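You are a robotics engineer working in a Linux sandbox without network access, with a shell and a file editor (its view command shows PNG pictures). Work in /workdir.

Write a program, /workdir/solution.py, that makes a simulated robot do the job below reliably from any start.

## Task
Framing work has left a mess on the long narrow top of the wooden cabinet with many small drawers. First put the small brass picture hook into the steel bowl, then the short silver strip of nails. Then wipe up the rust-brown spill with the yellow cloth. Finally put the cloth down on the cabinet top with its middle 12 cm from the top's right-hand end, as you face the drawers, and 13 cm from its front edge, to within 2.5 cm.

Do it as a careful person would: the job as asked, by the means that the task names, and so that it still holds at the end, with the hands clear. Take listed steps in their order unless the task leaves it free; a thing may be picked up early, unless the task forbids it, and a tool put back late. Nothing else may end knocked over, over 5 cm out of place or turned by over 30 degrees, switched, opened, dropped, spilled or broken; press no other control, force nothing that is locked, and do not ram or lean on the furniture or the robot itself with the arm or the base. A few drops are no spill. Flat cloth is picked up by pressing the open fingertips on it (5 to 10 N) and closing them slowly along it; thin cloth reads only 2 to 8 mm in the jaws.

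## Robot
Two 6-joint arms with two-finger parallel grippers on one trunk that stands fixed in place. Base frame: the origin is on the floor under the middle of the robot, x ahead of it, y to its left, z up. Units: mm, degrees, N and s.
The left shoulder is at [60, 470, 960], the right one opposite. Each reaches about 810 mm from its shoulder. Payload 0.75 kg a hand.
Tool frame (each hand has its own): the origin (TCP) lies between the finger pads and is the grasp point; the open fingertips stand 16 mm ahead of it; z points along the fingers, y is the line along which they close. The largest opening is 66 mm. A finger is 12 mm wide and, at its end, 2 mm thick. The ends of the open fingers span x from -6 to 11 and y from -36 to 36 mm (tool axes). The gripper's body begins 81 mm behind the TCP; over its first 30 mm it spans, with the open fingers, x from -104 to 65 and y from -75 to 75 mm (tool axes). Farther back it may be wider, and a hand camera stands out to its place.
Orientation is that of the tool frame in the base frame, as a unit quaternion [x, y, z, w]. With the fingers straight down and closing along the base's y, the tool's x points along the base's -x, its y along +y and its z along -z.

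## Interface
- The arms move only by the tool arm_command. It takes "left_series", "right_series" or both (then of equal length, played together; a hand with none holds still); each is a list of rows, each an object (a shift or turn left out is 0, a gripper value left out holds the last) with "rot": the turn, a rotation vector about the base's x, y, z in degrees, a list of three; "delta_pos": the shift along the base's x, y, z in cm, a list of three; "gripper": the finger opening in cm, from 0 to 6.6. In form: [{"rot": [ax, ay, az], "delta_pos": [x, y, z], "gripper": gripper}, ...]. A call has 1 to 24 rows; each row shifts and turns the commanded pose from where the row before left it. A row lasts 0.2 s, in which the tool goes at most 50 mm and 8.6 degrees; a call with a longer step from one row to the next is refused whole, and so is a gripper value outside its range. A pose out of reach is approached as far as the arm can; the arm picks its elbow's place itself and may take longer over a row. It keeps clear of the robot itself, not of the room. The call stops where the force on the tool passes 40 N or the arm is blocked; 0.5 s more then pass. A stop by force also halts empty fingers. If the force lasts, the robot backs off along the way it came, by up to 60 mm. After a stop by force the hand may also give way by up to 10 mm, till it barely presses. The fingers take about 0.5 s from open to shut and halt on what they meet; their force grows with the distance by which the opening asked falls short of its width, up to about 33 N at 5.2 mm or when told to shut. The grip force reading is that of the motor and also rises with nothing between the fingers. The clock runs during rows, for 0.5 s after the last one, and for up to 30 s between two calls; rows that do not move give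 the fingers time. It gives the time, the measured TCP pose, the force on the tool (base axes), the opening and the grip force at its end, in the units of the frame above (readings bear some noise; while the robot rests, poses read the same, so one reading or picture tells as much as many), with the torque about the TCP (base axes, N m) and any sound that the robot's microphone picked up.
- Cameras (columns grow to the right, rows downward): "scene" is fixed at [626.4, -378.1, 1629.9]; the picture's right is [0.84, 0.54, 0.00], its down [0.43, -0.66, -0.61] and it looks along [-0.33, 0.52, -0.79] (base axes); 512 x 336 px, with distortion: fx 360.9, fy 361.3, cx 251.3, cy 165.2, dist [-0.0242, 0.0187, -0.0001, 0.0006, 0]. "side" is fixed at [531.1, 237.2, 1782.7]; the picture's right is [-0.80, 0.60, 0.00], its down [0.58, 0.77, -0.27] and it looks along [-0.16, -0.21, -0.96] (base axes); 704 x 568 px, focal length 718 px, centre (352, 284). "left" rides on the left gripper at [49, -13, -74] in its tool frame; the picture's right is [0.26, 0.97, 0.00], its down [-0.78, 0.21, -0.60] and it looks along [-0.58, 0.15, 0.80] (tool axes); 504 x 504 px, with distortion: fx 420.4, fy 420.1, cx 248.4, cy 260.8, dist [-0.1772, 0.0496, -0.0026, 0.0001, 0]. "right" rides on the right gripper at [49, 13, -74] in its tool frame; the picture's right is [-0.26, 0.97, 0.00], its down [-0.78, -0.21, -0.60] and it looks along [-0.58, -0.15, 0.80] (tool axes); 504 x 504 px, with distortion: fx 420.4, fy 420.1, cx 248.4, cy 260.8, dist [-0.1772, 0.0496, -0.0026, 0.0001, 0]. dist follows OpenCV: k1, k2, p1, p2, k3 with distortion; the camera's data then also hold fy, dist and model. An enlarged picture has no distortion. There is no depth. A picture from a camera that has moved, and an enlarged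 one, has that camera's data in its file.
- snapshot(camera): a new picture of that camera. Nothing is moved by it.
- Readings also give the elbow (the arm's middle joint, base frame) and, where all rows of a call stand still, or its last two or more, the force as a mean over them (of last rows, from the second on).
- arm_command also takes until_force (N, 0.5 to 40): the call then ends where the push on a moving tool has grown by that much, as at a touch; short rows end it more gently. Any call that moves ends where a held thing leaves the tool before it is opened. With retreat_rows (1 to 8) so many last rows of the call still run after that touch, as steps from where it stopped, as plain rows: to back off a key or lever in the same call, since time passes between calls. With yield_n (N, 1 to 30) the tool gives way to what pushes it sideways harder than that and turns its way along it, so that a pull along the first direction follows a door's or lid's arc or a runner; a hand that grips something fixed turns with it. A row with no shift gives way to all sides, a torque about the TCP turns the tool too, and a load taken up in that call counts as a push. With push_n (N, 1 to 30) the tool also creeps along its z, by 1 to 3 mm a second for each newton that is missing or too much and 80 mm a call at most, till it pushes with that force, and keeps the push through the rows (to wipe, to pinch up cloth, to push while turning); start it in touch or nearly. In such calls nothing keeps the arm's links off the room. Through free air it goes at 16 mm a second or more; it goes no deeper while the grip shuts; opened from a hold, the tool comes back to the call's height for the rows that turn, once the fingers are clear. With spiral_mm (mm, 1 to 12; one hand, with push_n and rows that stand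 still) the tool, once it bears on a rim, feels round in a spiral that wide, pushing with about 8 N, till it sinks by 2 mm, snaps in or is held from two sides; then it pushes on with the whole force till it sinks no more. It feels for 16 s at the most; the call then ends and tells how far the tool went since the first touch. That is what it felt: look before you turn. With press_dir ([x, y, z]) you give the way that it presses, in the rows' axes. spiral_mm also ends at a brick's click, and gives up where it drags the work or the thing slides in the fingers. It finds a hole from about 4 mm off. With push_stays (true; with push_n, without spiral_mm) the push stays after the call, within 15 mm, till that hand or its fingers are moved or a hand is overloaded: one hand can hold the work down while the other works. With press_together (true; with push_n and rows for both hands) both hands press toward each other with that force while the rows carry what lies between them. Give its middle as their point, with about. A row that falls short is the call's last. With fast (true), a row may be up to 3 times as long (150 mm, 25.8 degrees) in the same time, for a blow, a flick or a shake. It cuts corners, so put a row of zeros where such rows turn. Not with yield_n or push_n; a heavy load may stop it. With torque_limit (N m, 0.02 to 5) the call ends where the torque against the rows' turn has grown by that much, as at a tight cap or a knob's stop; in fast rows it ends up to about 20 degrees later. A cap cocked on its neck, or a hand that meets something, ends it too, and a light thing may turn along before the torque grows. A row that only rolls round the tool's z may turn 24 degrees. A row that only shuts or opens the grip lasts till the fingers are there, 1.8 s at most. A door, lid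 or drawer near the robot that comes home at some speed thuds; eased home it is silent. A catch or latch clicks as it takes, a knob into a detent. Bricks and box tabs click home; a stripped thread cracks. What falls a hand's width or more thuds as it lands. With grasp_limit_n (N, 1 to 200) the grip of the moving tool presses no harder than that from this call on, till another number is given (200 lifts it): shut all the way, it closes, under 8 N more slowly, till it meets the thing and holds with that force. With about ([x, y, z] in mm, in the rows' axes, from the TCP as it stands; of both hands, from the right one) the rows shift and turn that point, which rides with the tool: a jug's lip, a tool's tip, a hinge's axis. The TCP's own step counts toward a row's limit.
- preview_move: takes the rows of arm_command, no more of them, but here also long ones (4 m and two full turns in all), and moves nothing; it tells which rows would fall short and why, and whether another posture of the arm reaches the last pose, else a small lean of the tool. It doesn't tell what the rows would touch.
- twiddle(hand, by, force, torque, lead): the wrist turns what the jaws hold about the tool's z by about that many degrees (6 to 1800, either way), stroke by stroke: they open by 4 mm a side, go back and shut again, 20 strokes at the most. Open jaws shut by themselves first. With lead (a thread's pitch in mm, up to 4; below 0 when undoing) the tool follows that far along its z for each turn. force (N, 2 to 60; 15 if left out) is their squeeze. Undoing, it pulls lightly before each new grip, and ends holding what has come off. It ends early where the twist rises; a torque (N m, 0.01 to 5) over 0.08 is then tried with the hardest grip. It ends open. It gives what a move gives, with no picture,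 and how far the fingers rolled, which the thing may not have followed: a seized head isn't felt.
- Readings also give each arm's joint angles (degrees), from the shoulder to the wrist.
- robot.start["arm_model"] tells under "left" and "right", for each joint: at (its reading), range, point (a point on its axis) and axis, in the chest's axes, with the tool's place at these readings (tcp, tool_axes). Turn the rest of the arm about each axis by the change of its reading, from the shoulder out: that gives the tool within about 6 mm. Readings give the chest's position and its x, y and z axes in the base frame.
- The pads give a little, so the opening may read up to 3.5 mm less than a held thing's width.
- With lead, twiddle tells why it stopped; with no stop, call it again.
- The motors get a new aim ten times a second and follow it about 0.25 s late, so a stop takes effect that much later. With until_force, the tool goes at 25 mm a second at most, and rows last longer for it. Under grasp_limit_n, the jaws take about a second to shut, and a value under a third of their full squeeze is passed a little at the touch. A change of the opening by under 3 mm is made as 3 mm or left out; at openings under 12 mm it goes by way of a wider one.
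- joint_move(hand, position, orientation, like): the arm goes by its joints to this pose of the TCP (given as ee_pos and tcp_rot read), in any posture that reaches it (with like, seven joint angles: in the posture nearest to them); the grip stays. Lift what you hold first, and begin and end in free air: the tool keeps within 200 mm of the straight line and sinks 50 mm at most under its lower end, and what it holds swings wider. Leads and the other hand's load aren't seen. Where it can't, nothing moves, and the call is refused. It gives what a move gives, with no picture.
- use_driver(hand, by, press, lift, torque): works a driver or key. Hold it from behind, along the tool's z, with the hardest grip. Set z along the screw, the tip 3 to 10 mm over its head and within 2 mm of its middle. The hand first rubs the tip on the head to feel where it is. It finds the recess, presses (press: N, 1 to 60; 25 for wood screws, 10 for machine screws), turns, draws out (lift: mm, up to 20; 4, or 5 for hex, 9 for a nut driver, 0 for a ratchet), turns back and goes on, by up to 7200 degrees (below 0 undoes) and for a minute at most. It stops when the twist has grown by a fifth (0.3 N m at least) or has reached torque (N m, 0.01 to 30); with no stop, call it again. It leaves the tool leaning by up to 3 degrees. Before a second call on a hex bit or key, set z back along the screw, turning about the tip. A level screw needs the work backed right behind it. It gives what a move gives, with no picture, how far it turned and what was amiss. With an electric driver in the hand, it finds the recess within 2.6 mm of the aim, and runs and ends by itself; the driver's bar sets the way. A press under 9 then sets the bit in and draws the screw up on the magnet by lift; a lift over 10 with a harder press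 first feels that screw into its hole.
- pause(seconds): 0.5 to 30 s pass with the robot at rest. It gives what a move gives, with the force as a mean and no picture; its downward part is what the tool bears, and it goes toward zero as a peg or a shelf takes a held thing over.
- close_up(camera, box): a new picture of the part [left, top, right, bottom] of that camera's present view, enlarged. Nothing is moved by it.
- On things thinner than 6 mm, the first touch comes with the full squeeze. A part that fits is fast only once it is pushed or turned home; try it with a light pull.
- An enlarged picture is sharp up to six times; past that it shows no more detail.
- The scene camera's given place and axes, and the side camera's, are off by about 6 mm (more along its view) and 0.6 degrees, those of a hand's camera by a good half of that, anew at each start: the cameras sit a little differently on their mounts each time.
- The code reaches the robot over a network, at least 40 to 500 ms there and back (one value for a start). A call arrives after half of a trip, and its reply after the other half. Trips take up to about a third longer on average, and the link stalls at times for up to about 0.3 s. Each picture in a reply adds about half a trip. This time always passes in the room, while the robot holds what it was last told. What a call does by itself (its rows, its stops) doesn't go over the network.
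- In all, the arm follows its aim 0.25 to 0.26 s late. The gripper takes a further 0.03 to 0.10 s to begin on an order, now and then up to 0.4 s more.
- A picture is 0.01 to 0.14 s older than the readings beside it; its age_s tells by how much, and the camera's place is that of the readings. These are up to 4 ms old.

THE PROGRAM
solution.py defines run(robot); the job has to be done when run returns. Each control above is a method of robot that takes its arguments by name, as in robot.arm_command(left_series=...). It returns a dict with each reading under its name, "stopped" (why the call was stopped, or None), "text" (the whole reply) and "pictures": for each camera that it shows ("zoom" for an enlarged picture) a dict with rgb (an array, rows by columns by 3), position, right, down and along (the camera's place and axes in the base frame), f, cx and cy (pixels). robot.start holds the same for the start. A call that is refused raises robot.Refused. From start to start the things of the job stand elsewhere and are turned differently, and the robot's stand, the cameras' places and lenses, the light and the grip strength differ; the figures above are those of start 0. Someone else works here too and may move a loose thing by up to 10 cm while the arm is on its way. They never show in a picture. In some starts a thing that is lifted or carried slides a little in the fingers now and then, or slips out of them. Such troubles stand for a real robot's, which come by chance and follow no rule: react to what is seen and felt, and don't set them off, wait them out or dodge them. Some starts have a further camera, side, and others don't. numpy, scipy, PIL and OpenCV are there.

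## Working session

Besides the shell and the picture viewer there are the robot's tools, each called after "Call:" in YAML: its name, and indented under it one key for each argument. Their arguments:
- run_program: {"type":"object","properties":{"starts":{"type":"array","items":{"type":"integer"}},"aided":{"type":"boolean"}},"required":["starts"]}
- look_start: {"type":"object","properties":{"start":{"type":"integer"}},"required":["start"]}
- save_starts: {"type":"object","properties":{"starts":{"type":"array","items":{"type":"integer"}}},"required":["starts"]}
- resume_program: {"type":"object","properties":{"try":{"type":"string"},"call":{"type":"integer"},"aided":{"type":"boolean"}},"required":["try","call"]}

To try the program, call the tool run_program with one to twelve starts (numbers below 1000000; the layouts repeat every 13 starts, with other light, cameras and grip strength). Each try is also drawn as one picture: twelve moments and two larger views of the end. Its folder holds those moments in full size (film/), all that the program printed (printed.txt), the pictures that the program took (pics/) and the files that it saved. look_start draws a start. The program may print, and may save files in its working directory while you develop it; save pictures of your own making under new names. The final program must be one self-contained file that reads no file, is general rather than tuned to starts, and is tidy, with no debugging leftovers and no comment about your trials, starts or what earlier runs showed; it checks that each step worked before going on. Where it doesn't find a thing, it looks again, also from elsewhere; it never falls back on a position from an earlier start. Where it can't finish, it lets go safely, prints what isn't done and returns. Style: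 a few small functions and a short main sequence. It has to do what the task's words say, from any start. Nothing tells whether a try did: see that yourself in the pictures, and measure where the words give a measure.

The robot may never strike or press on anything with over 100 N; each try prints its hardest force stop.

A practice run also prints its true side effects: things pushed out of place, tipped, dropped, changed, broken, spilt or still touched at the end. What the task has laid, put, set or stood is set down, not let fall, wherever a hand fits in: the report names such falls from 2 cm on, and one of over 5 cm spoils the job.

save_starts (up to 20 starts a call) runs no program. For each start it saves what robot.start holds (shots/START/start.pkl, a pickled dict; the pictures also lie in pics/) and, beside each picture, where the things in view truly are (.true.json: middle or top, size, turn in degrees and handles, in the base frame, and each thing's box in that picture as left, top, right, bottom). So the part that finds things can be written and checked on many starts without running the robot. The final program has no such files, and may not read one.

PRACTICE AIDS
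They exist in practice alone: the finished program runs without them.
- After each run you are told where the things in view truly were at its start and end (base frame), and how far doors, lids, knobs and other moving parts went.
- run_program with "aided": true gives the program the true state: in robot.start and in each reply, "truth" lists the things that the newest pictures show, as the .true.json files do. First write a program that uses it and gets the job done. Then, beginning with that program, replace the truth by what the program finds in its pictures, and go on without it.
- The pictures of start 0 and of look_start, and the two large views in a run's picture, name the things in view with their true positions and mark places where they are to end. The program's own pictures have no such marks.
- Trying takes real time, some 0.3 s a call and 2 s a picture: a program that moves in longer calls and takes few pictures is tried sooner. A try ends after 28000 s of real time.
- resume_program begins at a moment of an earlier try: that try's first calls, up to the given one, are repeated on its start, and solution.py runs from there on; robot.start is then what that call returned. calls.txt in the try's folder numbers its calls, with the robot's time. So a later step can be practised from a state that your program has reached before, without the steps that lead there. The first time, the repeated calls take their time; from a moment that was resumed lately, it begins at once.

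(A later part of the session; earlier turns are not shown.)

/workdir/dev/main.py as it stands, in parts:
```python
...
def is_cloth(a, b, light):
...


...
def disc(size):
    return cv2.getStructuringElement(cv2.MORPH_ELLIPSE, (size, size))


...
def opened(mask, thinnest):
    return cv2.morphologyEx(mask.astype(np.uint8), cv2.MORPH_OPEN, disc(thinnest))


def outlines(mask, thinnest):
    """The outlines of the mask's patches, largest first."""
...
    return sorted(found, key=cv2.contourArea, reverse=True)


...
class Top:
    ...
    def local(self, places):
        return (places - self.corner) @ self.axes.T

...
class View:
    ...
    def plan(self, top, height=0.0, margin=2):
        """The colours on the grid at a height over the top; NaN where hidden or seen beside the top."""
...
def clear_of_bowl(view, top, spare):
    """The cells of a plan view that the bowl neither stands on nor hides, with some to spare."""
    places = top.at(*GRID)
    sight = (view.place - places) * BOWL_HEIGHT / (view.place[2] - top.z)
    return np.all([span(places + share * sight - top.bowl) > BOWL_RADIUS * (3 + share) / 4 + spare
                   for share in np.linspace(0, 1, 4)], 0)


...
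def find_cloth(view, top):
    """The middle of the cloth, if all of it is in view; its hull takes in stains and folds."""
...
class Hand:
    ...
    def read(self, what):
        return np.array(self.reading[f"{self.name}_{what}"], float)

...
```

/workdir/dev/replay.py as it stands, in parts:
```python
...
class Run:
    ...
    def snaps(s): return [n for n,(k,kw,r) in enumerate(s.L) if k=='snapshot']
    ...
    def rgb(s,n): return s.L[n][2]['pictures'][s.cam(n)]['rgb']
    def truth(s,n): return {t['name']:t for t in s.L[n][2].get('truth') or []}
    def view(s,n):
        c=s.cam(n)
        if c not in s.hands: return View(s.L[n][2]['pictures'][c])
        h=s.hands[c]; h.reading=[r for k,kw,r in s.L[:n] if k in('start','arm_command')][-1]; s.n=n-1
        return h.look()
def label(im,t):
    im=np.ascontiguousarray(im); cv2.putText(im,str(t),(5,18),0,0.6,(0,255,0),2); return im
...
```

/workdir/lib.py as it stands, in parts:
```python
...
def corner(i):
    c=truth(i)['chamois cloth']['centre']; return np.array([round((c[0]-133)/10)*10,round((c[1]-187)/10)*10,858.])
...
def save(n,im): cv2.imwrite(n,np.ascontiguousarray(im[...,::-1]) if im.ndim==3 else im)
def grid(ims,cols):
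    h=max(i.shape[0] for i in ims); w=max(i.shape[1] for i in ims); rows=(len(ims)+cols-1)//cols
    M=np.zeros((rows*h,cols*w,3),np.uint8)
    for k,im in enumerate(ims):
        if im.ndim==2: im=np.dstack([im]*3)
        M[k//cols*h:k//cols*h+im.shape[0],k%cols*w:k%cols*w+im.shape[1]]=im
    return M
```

Call:
resume_program:
  try: "012_start4"
  call: 89

```text
start 4: the program ran to its end; ended at 214 s after 30 calls; force stops 0; side effects: chamois is still touched; chamois was laid on the spill, not wiped over it; picture: runs/013_start4/film.png
truly, at the start (base frame, mm): picture hook middle [435.0, 77.0, 865.0], turned 149.0 degrees; weighing bowl middle [469.0, 208.0, 888.0], turned -136.0 degrees; nail strip middle [403.0, 9.0, 863.0], turned -156.0 degrees; chamois cloth middle [493.0, -173.0, 859.0], its own corners [[415.0, -90.0, 864.0], [410.0, -246.0, 859.0], [567.0, -254.0, 860.0], [572.0, -97.0, 859.0]], 100% lying open; glaze library top top [490.0, 450.0, 858.0], turned -90.0 degrees; deep cream drawer middle [447.0, -103.0, 780.0], slid to 0.0 (shut 0.0, open 172.0); deep teal drawer middle [447.0, 55.0, 780.0], slid to 0.0 (shut 0.0, open 172.0); deep black drawer middle [447.0, 213.0, 780.0], slid to 0.0 (shut 0.0, open 172.0); deep grey drawer middle [447.0, -261.0, 780.0], slid to 0.0 (shut 0.0, open 172.0)
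truly, at the end (base frame, mm): picture hook middle [472.0, 218.0, 871.0], turned 148.0 degrees; weighing bowl middle [466.0, 205.0, 888.0], turned -135.0 degrees; nail strip middle [463.0, 193.0, 869.0], turned 147.0 degrees; chamois cloth middle [498.0, -173.0, 859.0], its own corners [[418.0, -92.0, 864.0], [416.0, -248.0, 859.0], [573.0, -253.0, 859.0], [575.0, -96.0, 859.0]], 100% lying open; glaze library top top [490.0, 450.0, 858.0], turned -90.0 degrees; deep cream drawer middle [447.0, -103.0, 780.0], slid to 0.0 (shut 0.0, open 172.0); deep grey drawer middle [447.0, -261.0, 780.0], slid to 0.0 (shut 0.0, open 172.0); mid cream drawer middle [447.0, -103.0, 687.0], slid to 0.0 (shut 0.0, open 172.0); mid grey drawer middle [447.0, -261.0, 687.0], slid to 0.0 (shut 0.0, open 172.0); deep teal drawer middle [447.0, 55.0, 780.0], slid to 0.0 (shut 0.0, open 172.0); soft cream drawer middle [447.0, -103.0, 594.0], slid to 0.0 (shut 0.0, open 172.0); soft grey drawer middle [447.0, -261.0, 594.0], slid to 0.0 (shut 0.0, open 172.0); mid teal drawer middle [447.0, 55.0, 687.0], slid to 0.0 (shut 0.0, open 172.0); canvas cloth middle [789.0, -298.0, 861.0], its own corners [[915.0, -454.0, 862.0], [917.0, -156.0, 861.0], [673.0, -148.0, 861.0], [671.0, -446.0, 862.0]], 100% lying open; soft teal drawer middle [447.0, 55.0, 594.0], slid to 0.0 (shut 0.0, open 172.0); deep black drawer middle [447.0, 213.0, 780.0], slid to 0.0 (shut 0.0, open 172.0)
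truly, parts that move: deep cream drawer slides from 0 (shut) to 172 (open) mm: 0 at the start, 0 to 0 on the way, 0 at the end; deep teal drawer slides from 0 (shut) to 172 (open) mm: 0 at the start, 0 to 0 on the way, 0 at the end; deep black drawer slides from 0 (shut) to 172 (open) mm: 0 at the start, 0 to 0 on the way, 0 at the end; deep grey drawer slides from 0 (shut) to 172 (open) mm: 0 at the start, 0 to 0 on the way, 0 at the end; mid grey drawer slides from 0 (shut) to 172 (open) mm: 0 at the start, 0 to 0 on the way, 0 at the end; mid cream drawer slides from 0 (shut) to 172 (open) mm: 0 at the start, 0 to 0 on the way, 0 at the end; soft grey drawer slides from 0 (shut) to 172 (open) mm: 0 at the start, 0 to 0 on the way, 0 at the end; deep red drawer slides from 0 (shut) to 172 (open) mm: 0 at the start, 0 to 0 on the way, 0 at the end
start [ 503.28 -169.36  858.4 ] [34.33  0.32 -0.07] F [11.  7. 13.] M -0.41 65.8 
3 [ 504.08 -169.62  860.02] [34.09  0.7   2.47] F [-18. -11.  12.] M -0.73 65.8 
0 [ 503.66 -169.17  858.3 ] [34.05  0.15  0.47] F [-2. -2. 17.] M -0.45 65.8 
-2 [ 503.07 -168.81  856.51] [33.95 -0.21 -2.07] F [-3. -1. 15.] M -0.37 65.8 
-4 [ 503.04 -168.47  855.14] [33.84 -0.34 -3.96] F [ 4.  3. 12.] M -0.33 65.8 
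-6 [ 502.84 -168.35  855.77] [34.12 -0.01 -5.4 ] F [ 9.  5. 13.] M 0.52 65.9 
-8 [ 502.31 -168.24  857.15] [34.18 -0.13 -7.9 ] F [ 8.  6. 12.] M 0.57 65.9 
-10 [ 501.83 -168.18  857.84] [34.27 -0.07 -9.86] F [ 2.  2. 13.] M 0.55 65.9 
-8 [ 502.14 -168.37  857.38] [34.1   0.02 -8.56] F [ 6.  8. 14.] M 0.28 66.0 
-6 [ 504.22 -171.3   856.29] [34.06  0.21 -6.2 ] F [ 2.  2. 15.] M 0.29 65.9 
-4 [ 504.78 -171.7   855.04] [33.53  0.27 -4.04] F [-7. -3. 16.] M -0.39 65.9 
-2 [ 505.02 -171.64  856.21] [33.48  0.19 -2.45] F [-5. -3. 16.] M -0.70 65.8 
0 [ 505.39 -171.77  857.8 ] [33.82  0.13 -0.37] F [-7. -6. 16.] M -0.78 65.9 
yield 10 [ 504.99 -171.56  856.51] [33.87 -1.15 -1.64] F [-19. -13.  12.] M -0.50 65.9 
yield 10 [ 504.9  -171.32  855.72] [33.82 -1.43 -2.15] F [-20. -13.  14.] M -0.54 65.8 
yield 15 [ 505.52 -170.35  854.15] [33.64 -2.15 -3.97] F [-22. -17.  19.] M -0.25 65.9 
yield 15 [ 505.82 -170.15  854.15] [33.64 -2.15 -3.97] F [-15. -11.  21.] M -0.21 65.9 
yield 22 [ 506.79 -169.6   853.75] [33.91 -2.03 -4.24] F [-7. -7. 31.] M 0.49 65.8 
yield 22 [ 506.73 -169.61  853.75] [34.14 -2.27 -4.16] F [-25. -18.  25.] M 0.13 65.8
```

```bash
cd /workdir && cat > dev/t6.py <<'E'
exec(open('dev/replay.py').read())
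import sys
ims=[]
for a in sys.argv[1:]:
    d,ns=a.split(':'); R=Run(d); R.top.bowl=np.array([500,280,858])
    for n in map(int,ns.split(',')):
        if n<0: n=R.snaps()[n]
        t=R.truth(n).get('chamois cloth')
        v=R.view(n); v2=R.view(n); v2.colour=np.float32(R.rgb(n)); im=np.uint8(np.nan_to_num(np.moveaxis(v2.plan(R.top,1,-30),0,-1))).copy()
        c=v.plan(R.top,2,4); pieces=opened(is_cloth(*c)&clear_of_bowl(v,R.top,10),7); cv2.drawContours(im,outlines(pieces,1),-1,(255,0,0),1); f=outlines(cv2.morphologyEx(pieces, cv2.MORPH_CLOSE, disc(25)), 7); cv2.drawContours(im,[cv2.convexHull(f[0])],-1,(255,255,255),1); m=find_cloth(v,R.top)
        if t:
            p=(t['centre']-corner(R.i%13))[:2]; print(d,n,None if m is None else R.top.local(m)[:2]-p); p=p+(60,30); cv2.circle(im,(int(p[1]),int(p[0])),3,(0,0,255),-1)
        cv2.rectangle(im,(30,60),(900,60+int(R.top.depth)),(0,255,0),1)
        ims.append(label(im[30:350,:320],f'{d[9:]} {n}'))
save('v/a.png',grid(ims,min(5,len(ims))))
E
python3 dev/t6.py 012_start4:79,81,83 012_start1:-1 012_start2:-1 012_start8:-1 011_start9:-1 011_start10:-1 011_start5:-1 011_start7:-1
```

```text
012_start4 79 None
012_start4 81 None
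012_start4 83 None
012_start1 105 [5.3 4.8]
012_start2 140 [-1.7 -8.3]
012_start8 174 [11.  0.]
011_start9 90 [ 8.  -3.5]
011_start10 92 [ 7.7 -5.6]
011_start5 96 [ 5.6 -3.9]
011_start7 114 [ 4.6 -3. ]
```

View /workdir/v/a.png

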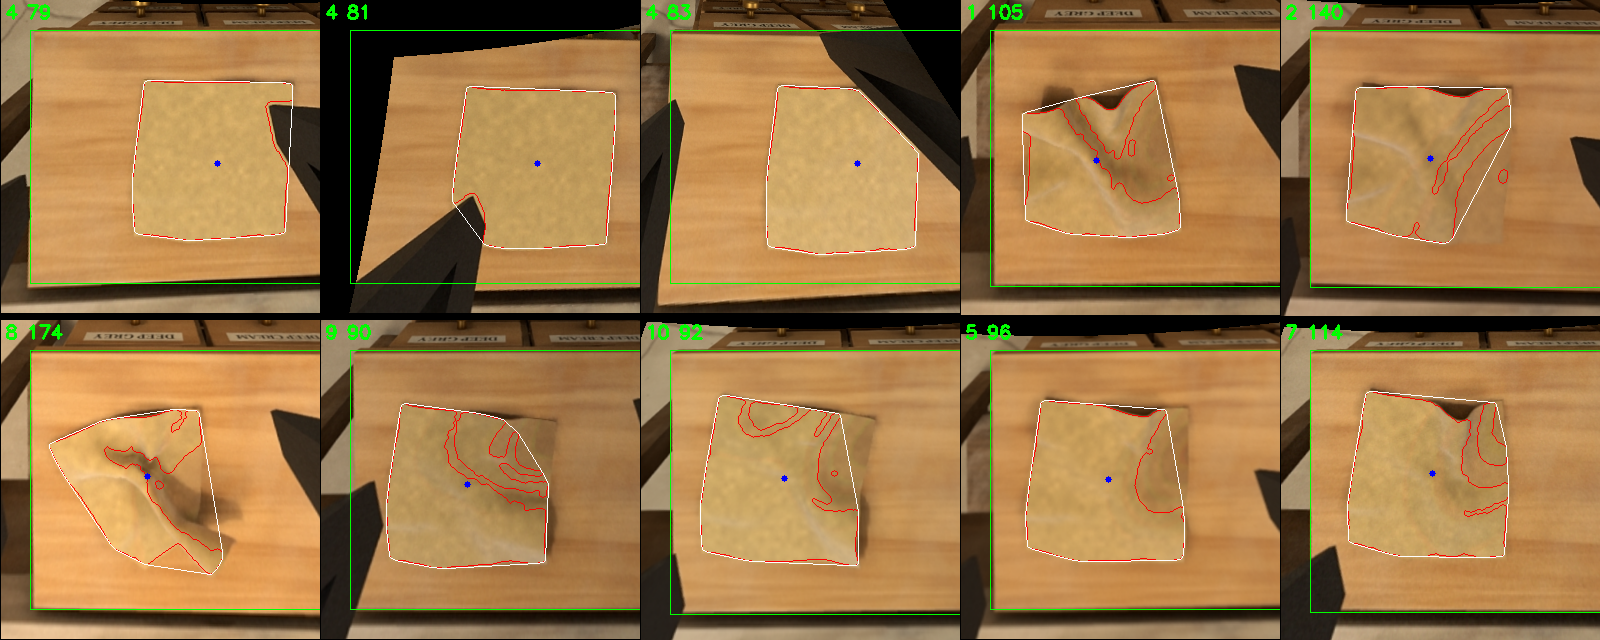

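```bash
cd /workdir && cat dev/main.py
```

```text
"""Puts a picture hook and a strip of nails into a bowl, wipes up a spill and lays the cloth down.

Lengths are in mm and angles in degrees. Places are in the base frame unless they are
(u, v) on the cabinet top: u from its front edge, v from its right-hand end.
"""
from collections import namedtuple
from itertools import product

import cv2
import numpy as np
from scipy.optimize import least_squares
from scipy.spatial.transform import Rotation as Rot

Kind = namedtuple("Kind", "name length width height from_afar from_near seat")
Thing = namedtuple("Thing", "place yaw")

CLOTH_GOAL = (130, 120)
BOWL_RADIUS, BOWL_HEIGHT, BOWL_FLOOR = 60, 60, 6
SHOULDERS = {"left": np.array([60, 470, 960]), "right": np.array([60, -470, 960])}
ARM, WRIST = 580, 216           # shoulder to wrist when nearly stretched; wrist to fingertips
SAFE, HOVER = 100, 35           # fingertip heights: clear of the bowl; clear of the small things
UP = np.array([0.0, 0.0, 1.0])
FIXED_CAMERAS = ("side", "scene")
HAND_DOUBT, FIXED_DOUBT = (4, 4, 3, 3, 3, 3), (5, 5, 5, 0.4, 0.4, 0.4)     # likely errors of place and turn
GRID = np.mgrid[-60:360, -30:900]       # (u, v) of the cells of a plan view
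# Postures from which a hand looks over the top: the fingertips' place and (yaw, lean, side).
OUTLOOKS = {"left": np.array([[(320, 110, 1090), (-15, 8, 0)], [(330, 230, 1100), (-15, 8, 0)],
                              [(430, 250, 1070), (-45, -8, 0)], [(340, 110, 1000), (-50, 12, 0)]]),
            "right": np.array([[(320, -200, 1110), (15, 8, 0)], [(400, -150, 1070), (25, 0, 0)],
                               [(330, -300, 1000), (25, 8, 0)]])}
# Outer points of fingers, rail and camera, from the fingertips in the tool's axes.
HAND_BODY = np.array([(x, side * y, z) for side in (-1, 1) for x, y, z in (
    (0, 24, -15), (10, 38, -40), (-10, 38, -40), (20, 38, -65), (-20, 38, -65),
    (25, 78, -85), (-25, 78, -85), (65, 35, -85), (65, 0, -85))])


class Unfinished(Exception):
    """A step that could not be done."""


def heading(yaw):
    return np.array([np.cos(np.radians(yaw)), np.sin(np.radians(yaw)), 0.0])


def bearing(way):
    return np.degrees(np.arctan2(way[1], way[0]))


def span(way):
    return np.linalg.norm(way[..., :2], axis=-1)


def tool_turn(angles):
    """The tool's orientation for (yaw, lean, side); all zero is straight down, camera to the robot."""
    return Rot.from_euler("ZYX", np.multiply(angles, [1, -1, 1]), degrees=True) * Rot.from_quat([0, 1, 0, 0])


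# ---------------------------------------------------------------- pictures
# A colour is a = log(R/G), b = log(G/B) and light = log(G), each less that of the top's wood.

def is_brass(a, b, light):
    return (b + 0.25 * np.maximum(light, 0) > 0.2) & (a < 0.3)


def is_steel(a, b, light):
    return a + b < -0.3


def is_ribbed_steel(a, b, light):
    ribs = cv2.cornerMinEigenVal(np.nan_to_num(light), 5) > 0.0025
    return ribs & is_steel(a, b, light) & ~grown(np.isnan(light), 2)


def is_cloth(a, b, light):
    return (a < -0.055) & (b > -0.3) & (b < 0.25) & (light > -0.7)


def is_rust(a, b, light):
    return (a > -0.05) & (b < -0.09) & (light > -1.1) & (light < -0.3)


HOOK = Kind("picture hook", 40, 14, 3, is_brass, is_brass, 12)
NAILS = Kind("strip of nails", 60, 12, 9, is_steel, is_ribbed_steel, -10)


def disc(size):
    return cv2.getStructuringElement(cv2.MORPH_ELLIPSE, (size, size))


def grown(mask, by):
    return cv2.dilate(mask.astype(np.uint8), disc(2 * by + 1)) > 0


def opened(mask, thinnest):
    return cv2.morphologyEx(mask.astype(np.uint8), cv2.MORPH_OPEN, disc(thinnest))


def outlines(mask, thinnest):
    """The outlines of the mask's patches, largest first."""
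    found = cv2.findContours(opened(mask, thinnest), cv2.RETR_EXTERNAL, cv2.CHAIN_APPROX_NONE)[0]
    return sorted(found, key=cv2.contourArea, reverse=True)


def wood_colour(colour, guess):
    """The commonest colour near the guess; with no guess, near the richest of the bright colours."""
    if guess is None:
        richness = np.where(colour[..., 2] > np.percentile(colour[..., 2], 95) - 0.6, colour[..., :2].sum(-1), 0)
        guess = np.median(colour[richness > np.percentile(richness, 93)], 0)
    for _ in range(4):
        alike = colour[(abs(colour - guess) < (0.06, 0.09, 0.6)).all(-1)]
        guess = np.median(alike, 0) if len(alike) > 5000 else guess
    return guess


class Top:
    """The cabinet top: its front right corner, its turn, its depth, and where the bowl was last seen."""

    def __init__(self, x, y, z, yaw, depth):
        self.corner, self.z, self.yaw, self.depth = np.array([x, y, z]), z, yaw, depth
        self.axes = np.array([heading(yaw), heading(yaw + 90), UP])
        self.bowl = None

    def at(self, u, v, height=0.0):
        return self.corner + np.stack(np.broadcast_arrays(u, v, height), -1) @ self.axes

    def local(self, places):
        return (places - self.corner) @ self.axes.T

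    def margin(self, places):
        """How far places lie within the top's edges."""
        u, v, _ = np.moveaxis(self.local(places), -1, 0)
        return np.minimum(np.minimum(u, self.depth - u), v)


class View:
    """One picture's colours, with its camera's lens and place."""

    def __init__(self, picture, wood=None, pivot=0):
        logs = np.log(cv2.GaussianBlur(picture["rgb"].astype(np.float32), (0, 0), 1) + 2)
        colour = np.dstack([logs[..., 0] - logs[..., 1], logs[..., 1] - logs[..., 2], logs[..., 1]])
        self.wood = wood_colour(colour, wood)
        self.colour = colour - self.wood
        self.focal = np.array([picture["f"], picture.get("fy", picture["f"])])
        self.centre = np.array([picture["cx"], picture["cy"]])
        self.dist = np.array(picture.get("dist", np.zeros(5)), float)
        self.given = np.array([picture[key] for key in ("position", "right", "down", "along")], float)
        self.pivot, self.place, self.axes = pivot, self.given[0], self.given[1:]

    def correct(self, error):
        """Shifts the camera by error[:3] and turns it by error[3:] about the pivot."""
        turn = Rot.from_rotvec(error[3:], degrees=True)
        self.place = self.pivot + error[:3] + turn.apply(self.given[0] - self.pivot)
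        self.axes = turn.apply(self.given[1:])

    def rays(self, pixels):
        """Unit directions in the camera's own axes."""
        flat = ((np.array(pixels, float) - self.centre) / self.focal).reshape(-1, 1, 2)
        flat = cv2.undistortPointsIter(flat, np.eye(3), self.dist, None, None, (3, 30, 1e-6))[:, 0]
        rays = np.c_[flat, np.ones(len(flat))]
        return rays / np.linalg.norm(rays, axis=1)[:, None]

    def pixels(self, places):
        seen = (places - self.place) @ self.axes.T
        x, y = np.moveaxis(seen[..., :2] / np.maximum(seen[..., 2:], 1), -1, 0)
        k1, k2, p1, p2, k3 = self.dist
        r = np.minimum(x * x + y * y, 1.2)
        gain = 1 + r * (k1 + r * (k2 + r * k3))
        bent = [x * gain + 2 * p1 * x * y + p2 * (r + 2 * x * x), y * gain + 2 * p2 * x * y + p1 * (r + 2 * y * y)]
        return np.where(seen[..., 2:] > 1, np.stack(bent, -1) * self.focal + self.centre, -9)

    def plan(self, top, height=0.0, margin=2):
        """The colours on the grid at a height over the top; NaN where hidden or seen beside the top."""
        places = top.at(*GRID, height)
        colour = cv2.remap(self.colour, np.float32(self.pixels(places)), None, cv2.INTER_LINEAR,
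                           borderValue=(np.nan,) * 3)
        behind = places + (places - self.place) * height / (self.place[2] - top.z - height)
        colour[top.margin(behind) < margin] = np.nan
        return np.moveaxis(colour, -1, 0)


# ---------------------------------------------------------------- finding things

def top_edges(view):
    """Rays to the top's front edge, back edge and right-hand end, as far as they show."""
    a, b, light = np.moveaxis(view.colour, -1, 0)
    found = outlines((a + b > -0.25) & (light > -0.5), 7)
    if not found:
        return [np.zeros((0, 3))] * 3
    pixels = np.concatenate(found[:1])[:, 0]
    rays = view.rays(pixels)
    down = rays @ view.axes
    level = down[:, :2] / np.maximum(-down[:, 2:], 0.1)
    run = np.roll(level, -8, 0) - np.roll(level, 8, 0)
    hidden = grown(np.pad(np.isnan(a[1:-1, 1:-1]), 1, constant_values=True), 6)[pixels[:, 1], pixels[:, 0]]
    return [rays[~hidden & (run @ way > 0.9 * span(run))] for way in ((0, -1), (0, 1), (1, 0))]


def fit_top(views, doubts):
    """The top, and each camera's error of place and turn, that agree best with the edges in its views."""
    edges = [[top_edges(view) for view in own] for own in views]
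    doubt = np.concatenate(doubts)

    def misses(x, cap):
        top = Top(*x[:5])
        lines = [(top.corner, top.axes[1]), (top.at(top.depth, 0), -top.axes[1]), (top.corner, -top.axes[0])]
        result = []
        for own, own_edges, error in zip(views, edges, x[5:].reshape(-1, 6)):
            for view, seen in zip(own, own_edges):
                view.correct(error)
                for rays, (point, way) in zip(seen, lines):
                    inward = view.axes @ np.cross(point - view.place, way)
                    result.append(view.focal[0] * rays @ inward / np.linalg.norm(inward))
        miss = np.concatenate(result) - 1       # an outline runs a pixel inside its edge
        return np.r_[0.1 * np.sign(miss) * cap * np.sqrt(np.log1p((miss / cap) ** 2)), x[5:] / doubt]

    x = np.r_[400, -300, 800, 0, 300, 0 * doubt]
    for cap in (50, 10, 3):
        x = least_squares(misses, x, args=(cap,), x_scale="jac").x
    return Top(*x[:5]), x[5:].reshape(-1, 6)


def best_match(evidence, patterns):
    """The highest score of any pattern on a plan view, which pattern it was, and its (u, v)."""
    scores = np.array([cv2.filter2D(np.float32(evidence), -1, np.float32(p), borderType=0) for p in patterns])
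    which, row, column = np.unravel_index(scores.argmax(), scores.shape)
    return scores.max(), which, GRID[:, row, column]


def bar_pattern(kind, yaw):
    """Scores up to 1 on a bar of the thing's size that stands free at its sides and ends."""
    cells = np.moveaxis(np.mgrid[-45:46, -45:46], 0, -1)
    along = abs(cells @ heading(yaw)[:2]) - kind.length / 2
    across = abs(cells @ heading(yaw + 90)[:2]) - kind.width / 2
    body = np.clip(0.5 - along / 6, 0, 1) * np.clip(0.5 - across / 4, 0, 1)
    sides = (along < 0) * np.clip(across / 4, 0, 1) * (across < 9)
    ends = (across < 0) * np.clip(along / 10, 0, 1) * (along < 14)
    return body / body.sum() - 0.6 * sides / sides.sum() - 0.5 * ends / ends.sum()


def best_bar(evidence, top, kind):
    yaws = range(0, 180, 5)
    score, which, (u, v) = best_match(evidence, [bar_pattern(kind, yaw) for yaw in yaws])
    return Thing(top.at(u, v), top.yaw + yaws[which]) if score > 0.4 else None


def clear_of_bowl(view, top, spare):
    """The cells of a plan view that the bowl neither stands on nor hides, with some to spare."""
    places = top.at(*GRID)
    sight = (view.place - places) * BOWL_HEIGHT / (view.place[2] - top.z)
    return np.all([span(places + share * sight - top.bowl) > BOWL_RADIUS * (3 + share) / 4 + spare
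                   for share in np.linspace(0, 1, 4)], 0)


def unseen(colour, top):
    """The cells of a plan view that lie well on the top, but behind a finger or outside the picture."""
    return np.isnan(colour[0]) & (top.margin(top.at(*GRID)) > 20)


def find_small(view, top, kind):
    """The thing on the top. From afar, where no detail shows, only what is small and seen whole counts."""
    colour, free = view.plan(top, kind.height), clear_of_bowl(view, top, 8)
    if view.place[2] < top.z + 160:
        return best_bar(kind.from_near(*colour) & free, top, kind)
    evidence = kind.from_afar(*colour) & free
    _, patch, boxes, _ = cv2.connectedComponentsWithStats(opened(evidence | grown(unseen(colour, top), 2), 5))
    return best_bar(evidence & (span(boxes[patch, 2:4]) < 100), top, kind)


def find_bowl(view, top):
    """The middle of the bowl's foot, from the circle of its rim."""
    colour = view.plan(top, BOWL_HEIGHT, margin=-np.inf)
    evidence = np.where(np.isnan(colour[0]), 0, is_steel(*colour) - 0.5)
    out = np.hypot(*np.mgrid[-75:76, -75:76])
    rings = [np.sign(radius - out) * np.clip(9 - abs(radius - out), 0, None) / (radius * 254)
             for radius in BOWL_RADIUS + np.arange(-4, 8)]
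    score, which, (u, v) = best_match(evidence, rings)
    return top.at(u, v) if score > 0.3 and top.margin(top.at(u, v)) > 0 else None


def find_cloth(view, top):
    """The middle of the cloth, if all of it is in view; its hull takes in stains and folds."""
    colour = view.plan(top, 2, margin=4)
    pieces = opened(is_cloth(*colour) & clear_of_bowl(view, top, 10), 7)
    found = outlines(cv2.morphologyEx(pieces, cv2.MORPH_CLOSE, disc(25)), 7)
    if not found or not 6000 < cv2.contourArea(found[0]) < 40000:
        return None
    columns, rows = found[0][:, 0].T
    if grown(unseen(colour, top), 3)[rows, columns].mean() > 0.1:
        return None
    moments = cv2.moments(cv2.convexHull(found[0]))
    return top.at(*(GRID[:, 0, 0] + np.array([moments["m01"], moments["m10"]]) / moments["m00"]))


def find_spill(view, top):
    """The places that are covered by the spill; None if none is."""
    rust = opened(is_rust(*view.plan(top, margin=8)) & clear_of_bowl(view, top, 20), 5)
    return top.at(*GRID)[rust > 0] if rust.any() else None


def lies_in_bowl(view, top, kind):
    evidence = kind.from_near(*view.plan(top, BOWL_FLOOR + kind.height, margin=-np.inf))
    return best_bar(evidence & (span(top.at(*GRID) - top.bowl) < BOWL_RADIUS - 8), top, kind) is not None


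# ---------------------------------------------------------------- the hands

class Hand:
    """An arm, steered by the point between its fingertips, and the camera that rides on it."""

    def __init__(self, robot, name):
        self.robot, self.name, self.shoulder, self.reading = robot, name, SHOULDERS[name], robot.start
        self.error, self.tip = np.zeros(6), np.array([0.0, 0.0, 16.0])
        self.wood = self.last_touch = None

    def read(self, what):
        return np.array(self.reading[f"{self.name}_{what}"], float)

    @property
    def turn(self):
        return Rot.from_rotvec(self.error[3:], degrees=True) * Rot.from_quat(self.read("tcp_rot"))

    @property
    def angles(self):
        return (self.turn * tool_turn((0, 0, 0)).inv()).as_euler("ZYX", degrees=True) * [1, -1, 1]

    @property
    def place(self):
        return self.read("ee_pos") + self.error[:3] + self.turn.apply(self.tip)

    def look(self, fingers=False):
        """A view from the hand, with its own fingers blanked out unless they are asked for."""
        view = View(self.robot.snapshot(camera=self.name)["pictures"][self.name], self.wood, self.read("ee_pos"))
        view.correct(self.error)
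        if self.wood is None:
            self.wood = view.wood
        zone, inner = np.zeros(view.colour.shape[:2], np.uint8), self.read("width") / 2 - 5
        for side in () if fingers else (-1, 1):
            corners = np.array([[12, inner, 5], [0, inner, -20], [-9, inner, -70], [0, 120, -70], [12, 120, 5]])
            cv2.fillPoly(zone, [np.int32(view.pixels(self.place + self.turn.apply(corners * [1, side, 1])))], 1)
        view.colour[grown(zone & (view.colour[..., 2] < -0.75), 3)] = np.nan
        return view

    def play(self, rows, push=None):
        """Runs rows, pressing down with `push` newtons if given; tells whether they ran to the end."""
        pressing = {"push_n": push, "press_dir": [0, 0, -1]} if push else {}
        for first in range(0, len(rows), 24):
            self.reading = self.robot.arm_command(**{f"{self.name}_series": rows[first:first + 24]}, **pressing)
            if self.reading["stopped"]:
                return False
        return True

    def go(self, place, angles=None, step=30, push=None):
        """Takes the fingertips straight to a place."""
        shift = place - self.place
        swing = np.zeros(3) if angles is None else angles - self.angles
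        count = int(max(np.linalg.norm(shift) / step, np.linalg.norm(swing) / 7)) + 1
        share = np.linspace(0, 1, count + 1)[:, None]
        turns = tool_turn(self.angles + share * swing)
        shifts = np.diff(share * shift - turns.apply(self.tip), axis=0)
        spins = (turns[1:] * turns[:-1].inv()).as_rotvec(degrees=True)
        spins = Rot.from_rotvec(-self.error[3:], degrees=True).apply(spins)
        return self.play([{"delta_pos": list(d / 10), "rot": list(s)} for d, s in zip(shifts, spins)], push)

    def jaws(self, opening, rows=3, push=None):
        widths = np.linspace(np.clip(self.read("width"), 0, 66), opening, rows + 1)[1:]
        return self.play([{"gripper": float(width) / 10} for width in widths], push)

    def holds(self):
        return 0.6 < self.read("width") < 25

    def wrist(self, place, angles):
        """Where the wrist would be, from the shoulder, for the fingertips at a place."""
        fingers = Rot.from_rotvec(-self.error[3:], degrees=True).apply(tool_turn(angles).apply(UP))
        return place - self.error[:3] - WRIST * fingers - self.shoulder

    def reaching(self, place, lean=0):
        """Angles with which the hand points from its shoulder to a place, leaning more only if it must."""
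        angles = np.array([bearing(place - self.shoulder), lean, 0])
        while angles[1] < 40 and np.linalg.norm(self.wrist(place, angles)) > ARM + 10:
            angles[1] += 1
        return angles

    def rise(self, z):
        """Goes straight up; the soft arm may need several tries to leave what it pressed on."""
        for _ in range(3):
            if self.place[2] < z - 15:
                self.go(np.r_[self.place[:2], z])

    def travel(self, top, place, angles):
        """Goes to a place by a way that is clear of all on the top."""
        self.rise(top.z + SAFE)
        above = np.r_[place[:2], max(place[2], top.z + SAFE)]
        if not any(self.go(above, angles) for _ in range(3)):
            raise Unfinished(f"the {self.name} arm is blocked")
        if place[2] < top.z + SAFE:
            self.go(place, angles)

    def touch(self, z, push):
        """Creeps down until the fingertips, or what they hold, bear on something at about that height."""
        for _ in range(6):
            before = self.place[2]
            if self.play([{"delta_pos": [0, 0, 0]}] * 8, push) and before - self.place[2] < 1 and before < z + 30:
                self.last_touch = self.place, self.angles
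                return True
        return False

    def sight_fingertips(self):
        """Finds the point of the shut fingers in the picture, since the camera sits a little off."""
        self.jaws(0)
        view, corner = self.look(fingers=True), np.array([7.0, 0.0, 0.0])
        column, row = np.int32(view.pixels(self.place + self.turn.apply(corner))) - 45
        found = outlines(view.colour[row:row + 90, column:column + 90, 2] < -0.95, 5)
        self.jaws(66)
        if found and 3 < found[0][:, 0, 1].min() < 80:
            outline = found[0][:, 0]
            point = outline[outline[:, 1] < outline[:, 1].min() + 4].mean(0) + (column, row)
            eye, ray = self.turn.inv().apply([view.place - self.place, view.rays(point)[0] @ view.axes])
            self.tip = self.tip + eye - ray * eye[2] / ray[2] - corner


def survey(hands):
    """Looks over the top from each outlook, and corrects the hands' readings by what they saw."""
    views = []
    for hand in hands:
        hand.go(*OUTLOOKS[hand.name][0])
        hand.sight_fingertips()
        views.append([])
        for outlook in OUTLOOKS[hand.name][::-1]:
            hand.go(*outlook)
            views[-1].append(hand.look())
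    fixed = [[View(picture, pivot=picture["position"])] for name, picture in hands[0].robot.start["pictures"].items()
             if name in FIXED_CAMERAS]
    top, errors = fit_top(views + fixed, [HAND_DOUBT] * len(views) + [FIXED_DOUBT] * len(fixed))
    for hand, error in zip(hands, errors):
        hand.error = error
    return top


def sightings(hand, top, find, *what, rounds=1):
    """Whatever `find` finds from one outlook after the other, and then in the fixed cameras."""
    for _ in range(rounds):
        for place, angles in OUTLOOKS[hand.name]:
            if np.linalg.norm(hand.place - place) > 25:
                hand.travel(top, place, angles)
            found = find(hand.look(), top, *what)
            if found is not None:
                yield found
        for name in filter(hand.robot.start["pictures"].get, FIXED_CAMERAS):
            found = find(View(hand.robot.snapshot(camera=name)["pictures"][name]), top, *what)
            if found is not None:
                yield found


def search(hand, top, name, find):
    for found in sightings(hand, top, find):
        return found
    raise Unfinished(f"the {name} is nowhere to be seen")


# ---------------------------------------------------------------- into the bowl

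def plan_grip(hand, top, kind, thing):
    """The hand's angles that best line up with the thing, within reach and clear of the bowl, and the opening."""
    outward = bearing(thing.place - hand.shoulder)
    options = np.array(list(product(outward + np.arange(-90, 91, 5), range(0, 41, 5), range(-12, 13, 4))))
    yaw, lean, side = options.T
    skew = abs((yaw - thing.yaw + 90) % 180 - 90)
    beyond = np.linalg.norm(hand.wrist(thing.place + SAFE * UP, options), axis=1) - ARM
    body = thing.place - top.bowl + np.einsum("nij,kj->nki", tool_turn(options).as_matrix(), HAND_BODY)
    inside = np.minimum(BOWL_RADIUS + 10 - span(body), BOWL_HEIGHT + 15 - body[..., 2]).max(1)
    costs = (skew / 15, lean / 20, side / kind.height, (yaw - outward) / 90, beyond.clip(0) / 4, inside.clip(0) / 3)
    best = np.square(costs).sum(0).argmin()
    return options[best], kind.width + 16 + 0.005 * skew[best] ** 2


def pick_up(hand, top, kind, thing):
    """Hovers over the thing, follows it if it has moved, sets the fingertips down beside it and grips."""
    for attempt in range(4):
        angles, opening = plan_grip(hand, top, kind, thing)
        hand.travel(top, thing.place + HOVER * UP - 12 * heading(angles[0]), angles)
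        hand.jaws(opening + 4 * attempt)
        guess, thing = thing, find_small(hand.look(), top, kind)
        if thing is None:
            return False
        if span(thing.place - guess.place) > 20 or abs(np.sin(np.radians(thing.yaw - guess.yaw))) > 0.3:
            continue
        hand.go(thing.place + HOVER / 2 * UP, angles)
        hand.go(thing.place + 4 * UP, angles)
        if hand.touch(top.z, 5):
            hand.jaws(0, rows=6)
            hand.rise(top.z + HOVER)
            if hand.holds():
                return True
    return False


def look_into_bowl(hand, top):
    """Hovers over the bowl, follows it if it has moved, and gives the view from there."""
    for _ in range(4):
        angles = hand.reaching(top.bowl + SAFE * UP, np.clip(hand.angles[1], 0, 12))
        hand.travel(top, top.bowl + (SAFE + 10) * UP - 35 * heading(angles[0]), angles)
        view = hand.look()
        guess, seen = top.bowl, find_bowl(view, top)
        top.bowl = search(hand, top, "bowl", find_bowl) if seen is None else seen
        if seen is not None and span(seen - guess) < 20:
            return view
    raise Unfinished("the bowl couldn't be seen from above")


def set_in_bowl(hand, top, kind):
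    """Carries the held thing over the bowl and sets it on its floor; tells whether it stayed in the grip."""
    for _ in range(3):
        look_into_bowl(hand, top)
        angles = hand.reaching(top.bowl + SAFE * UP, np.clip(hand.angles[1], 0, 12))
        seat = top.bowl + kind.seat * heading(angles[0] + 90) + 0.4 * angles[1] * heading(angles[0])
        if hand.holds():
            hand.travel(top, seat + (BOWL_HEIGHT + 10) * UP, angles)
        if hand.holds():
            hand.go(seat + (BOWL_FLOOR + 8) * UP, angles, step=15)
        if not hand.holds() or hand.touch(top.z + BOWL_FLOOR, 4):
            held = hand.holds()
            hand.jaws(kind.width + 9)
            return held
    raise Unfinished("the bowl's floor wasn't felt")


def put_in_bowl(hand, top, kind):
    """Puts the thing in, and again whenever it isn't seen there but on the top."""
    set_down = False
    for thing in sightings(hand, top, find_small, kind, rounds=3):
        if pick_up(hand, top, kind, thing):
            set_down = set_in_bowl(hand, top, kind)
            hand.rise(top.z + SAFE)
            hand.jaws(66)
            if lies_in_bowl(look_into_bowl(hand, top), top, kind):
                return
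        hand.rise(top.z + SAFE)
        hand.jaws(66)
    if not (set_down or lies_in_bowl(look_into_bowl(hand, top), top, kind)):
        raise Unfinished(f"the {kind.name} couldn't be found or held")


# ---------------------------------------------------------------- the cloth

def pinch_cloth(hand, top):
    """Presses the open fingertips on the cloth's middle and closes them slowly along it.

    That takes both fingertips on the cloth, so after a miss the hand is tilted sideways.
    """
    for side, cloth in zip((0, 3, -3, 6, -6, 0), sightings(hand, top, find_cloth, rounds=3)):
        angles = hand.reaching(cloth + SAFE * UP) + [0, 0, side]
        hand.travel(top, cloth + HOVER * UP, angles)
        hand.go(cloth + 10 * UP, angles)
        if hand.touch(top.z, 6) and hand.jaws(0, rows=14, push=6) and hand.holds():
            return
        let_go(hand, top)
    raise Unfinished("the cloth couldn't be found or pinched up")


def slide(hand, places, angles):
    """Slides the pinched cloth through places, as far as the arm reaches, pressing it on the top."""
    for place in places:
        place = np.r_[place[:2], hand.place[2]]
        wrist = hand.wrist(place, angles)
        place -= wrist * [1, 1, 0] * max(0, 1 - np.sqrt((ARM + 18) ** 2 - wrist[2] ** 2) / span(wrist))
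        if hand.holds():
            hand.go(place, angles, step=14, push=5)
    return hand.holds()


def plan_strokes(hand, spill):
    """Strokes to and fro over the spill, from its far side to its near side."""
    axes = np.array([heading(bearing(spill.mean(0) - hand.shoulder) + turn) for turn in (0, 90)])
    (near, right), (far, left) = np.percentile(spill @ axes.T, (0, 100), axis=0)
    lines = np.linspace(far, near, int((far - near) / 25) + 2)
    return [(out, end) @ axes for k, out in enumerate(lines) for end in (right - 25, left + 25)[::(-1) ** k]]


def let_go(hand, top):
    """Opens the fingers on the top, which spreads a pinched cloth, and goes up."""
    hand.jaws(66, rows=8, push=4)
    hand.rise(top.z + SAFE)


def wipe_up(hand, watcher, top):
    """Wipes until the other hand's camera sees no more of the spill."""
    spill, aside = search(watcher, top, "spill", find_spill), top.at(*CLOTH_GOAL)
    for _ in range(5):
        if not hand.holds():
            pinch_cloth(hand, top)
        angles = hand.reaching(spill[span(spill - hand.shoulder).argmax()], 20)
        if slide(hand, plan_strokes(hand, spill), angles) and slide(hand, [aside], hand.reaching(aside + SAFE * UP)):
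            spill = find_spill(watcher.look(), top)
            if spill is None:
                return
        else:
            let_go(hand, top)
    raise Unfinished("some of the spill is left")


def lay_cloth(hand, top):
    """Draws the cloth to its place and lets go; then measures, and does it again if it lies off."""
    goal = top.at(*CLOTH_GOAL)
    angles = hand.reaching(goal + SAFE * UP)
    for _ in range(4):
        if not hand.holds():
            pinch_cloth(hand, top)
            slide(hand, [goal + 70 * top.axes[1]], angles)
        slide(hand, [goal, goal], angles)
        let_go(hand, top)
        if span(search(hand, top, "cloth", find_cloth) - goal) < 15:
            return
    raise Unfinished("the cloth lies off its place")


def stand_clear(hand, top):
    """Sets down whatever the hand still holds, where it last touched the top, and goes up."""
    if hand.holds() and hand.last_touch:
        if hand.place[2] > top.z + 20:
            hand.travel(top, hand.last_touch[0] + 10 * UP, hand.last_touch[1])
            hand.touch(top.z, 4)
        hand.jaws(30, rows=6, push=4)
    hand.rise(top.z + SAFE)


def run(robot):
    left, right, top = Hand(robot, "left"), Hand(robot, "right"), None
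    steps = [("put the picture hook into the bowl", lambda: put_in_bowl(left, top, HOOK)),
             ("put the strip of nails into the bowl", lambda: put_in_bowl(left, top, NAILS)),
             ("wipe up the spill", lambda: wipe_up(right, left, top)),
             ("put the cloth in its place", lambda: lay_cloth(right, top))]
    try:
        top = survey([right, left])
        top.bowl = search(left, top, "bowl", find_bowl)
        while steps:
            steps[0][1]()
            del steps[0]
        print("All done.")
    except (Unfinished, robot.Refused) as trouble:
        print(f"Stopped: {trouble}. Not done:", "; ".join(name for name, _ in steps))
        for hand in (left, right) if top else ():
            stand_clear(hand, top)
```

```bash
cd /workdir && cat dev/x1.py; cat dev/trace.py; cat dev/build.sh; cat dev/ed.py; ls runs | tail -50
```

```text
def run(robot):
    np.set_printoptions(precision=2,suppress=True,linewidth=200)
    h=Hand(robot,'right'); h.error=np.array([3.9,-2.4,-4.2,-7.,-1.3,-3.1])
    def show(t):
        print(t,h.place,h.angles,'F',h.read('ft_force').round(),'M %.2f'%(h.read('moment')@heading(h.angles[0])),h.read('width'),h.reading['stopped'] or '',flush=True)
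    show('start'); a0=h.angles.round(); a0[2]=0; p0=h.place
    for s in (3,0,-2,-4,-6,-8,-10,-8,-6,-4,-2,0):
        h.go(np.r_[p0[:2],h.place[2]],a0+[0,0,s],push=8); h.play([{'delta_pos':[0,0,0]}]*4,8); show(s)
    for f in (10,15,22):
        for k in range(2):
            h.reading=robot.arm_command(right_series=[{'delta_pos':[0,0,0]}]*12,push_n=f,press_dir=[0,0,-1],yield_n=1); show(f'yield {f}')


# ======== development tracing (not part of the program) ========
import pickle as _pickle, traceback as _tb, time as _time
_LOG=[]; _OUT=None; _main=run
np.set_printoptions(precision=1,suppress=True,linewidth=220)
_S=[0]
def _say(*a,**k):
    if _OUT: print(*a,file=_OUT,flush=True,**k)
class _Proxy:
    def __init__(s,robot): s._r=robot; s.start=robot.start; s.Refused=robot.Refused; s.n=0; _LOG.append(('start',{},robot.start))
    def __getattr__(s,k):
        f=getattr(s._r,k)
        def g(**kw):
            s.n+=1; r=f(**kw); _LOG.append((k,kw,r))
            extra=[l for l in r['text'].split('\n') if not l.startswith(('left_','right_','chest','stops so','clock','left joints','right joints'))]
            if k=='arm_command':
                h='left' if 'left_series' in kw else 'right'; rows=kw[h+'_series']; H=_HANDS.get(h)
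                if H: H.reading=r
                _say(f'  #{s.n} t{r["clock"]:.1f} {h[0]} n{len(rows)} d',10*np.sum([w.get('delta_pos',[0,0,0]) for w in rows],0),'g',rows[-1].get('gripper'),'p',kw.get('push_n'),'->',H.place if H else '',H.angles if H else '','F',np.int32(r[h+'_ft_force']),'w',r[h+'_width'],r['stopped'] or '',str(extra)[:150] if extra else '')
            else:
                _say(f'  #{s.n} {k}',kw,[(t['name'][:5],t['centre'],t.get('yaw'),t.get('tilt')) for t in r.get('truth') or [] if t['name'][:4] in('pict','nail','weig','cham')] or '')
            return r
        return g
_HANDS={}
_hi=Hand.__init__
def _hinit(self,robot,name,*a,**k): _hi(self,robot,name,*a,**k); _HANDS[name]=self
Hand.__init__=_hinit
def _fmt(x):
    if isinstance(x,Top): return f'Top({x.corner} {x.yaw:.1f} {x.depth:.1f})'
    if isinstance(x,(Hand,Kind)): return x.name[:5]
    if isinstance(x,np.ndarray): return str(x) if x.size<8 else f'arr{x.shape} mean {x.reshape(-1,x.shape[-1]).mean(0) if x.shape[-1]<4 else ""}'
    if isinstance(x,(float,np.floating)): return f'{x:.2f}'
    if isinstance(x,(tuple,list)): return '('+', '.join(map(_fmt,x[:8]))+')'
    if isinstance(x,(str,int,bool,np.bool_,np.integer)) or x is None: return str(x)
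    return getattr(x,'__name__',type(x).__name__)
def _wrap(name):
    f=globals()[name]
    def g(*a,**k):
        t=_time.process_time(); r=f(*a,**k)
        if name=='best_match': _S[0]=r[0]; return r
        if name[:4] in('find','lies'): _say(f'{_S[0]:.2f}',end=' '); _S[0]=0
        _say(name,_fmt([x for x in a if not isinstance(x,Top)]),'=>',_fmt(r),f'[{_time.process_time()-t:.1f}s]')
        if name=='survey':
            for c in a[0]: _say('   ',c.name,c.error,c.tip,c.wood*100)
        return r
    g.__name__=name; globals()[name]=g
for _n in [n for n in list(globals()) if n.startswith(('find_','survey','plan_','pick','set_','put_','pinch','wipe','lay','lies_','search','look_','stand','best_match','slide'))]:
    if callable(globals()[_n]): _wrap(_n)
def run(robot):
    global _OUT
    _OUT=open('out.txt','w'); del _LOG[:]
    try: _main(_Proxy(robot))
    except Exception: _say(_tb.format_exc()); print(_tb.format_exc()[-600:])
    finally: _pickle.dump(_LOG,open('log.pkl','wb'))
cd /workdir && cat dev/main.py dev/trace.py > solution.py && python3 -c "import solution"
P='/workdir/dev/main.py'
s=open(P).read()
def rep(a,b):
    global s
    assert s.count(a)==1,(s.count(a),a)
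    s=s.replace(a,b)
def block(a,b,new):
    global s
    i=s.index(a); j=s.index(b,i) if b else len(s); s=s[:i]+new+s[j:]
def done(): open(P,'w').write(s)
002_start0
003_start0
003_start12
003_start3
003_start7
004_start0
005_start1
006_start7
007_start12
008_start0
008_start1
008_start14
008_start3
008_start6
008_start8
009_start0
009_start6
010_start0
010_start1
010_start3
010_start6
011_start10
011_start11
011_start12
011_start2
011_start4
011_start5
011_start7
011_start8
011_start9
012_start1
012_start2
012_start4
012_start8
013_start4
```

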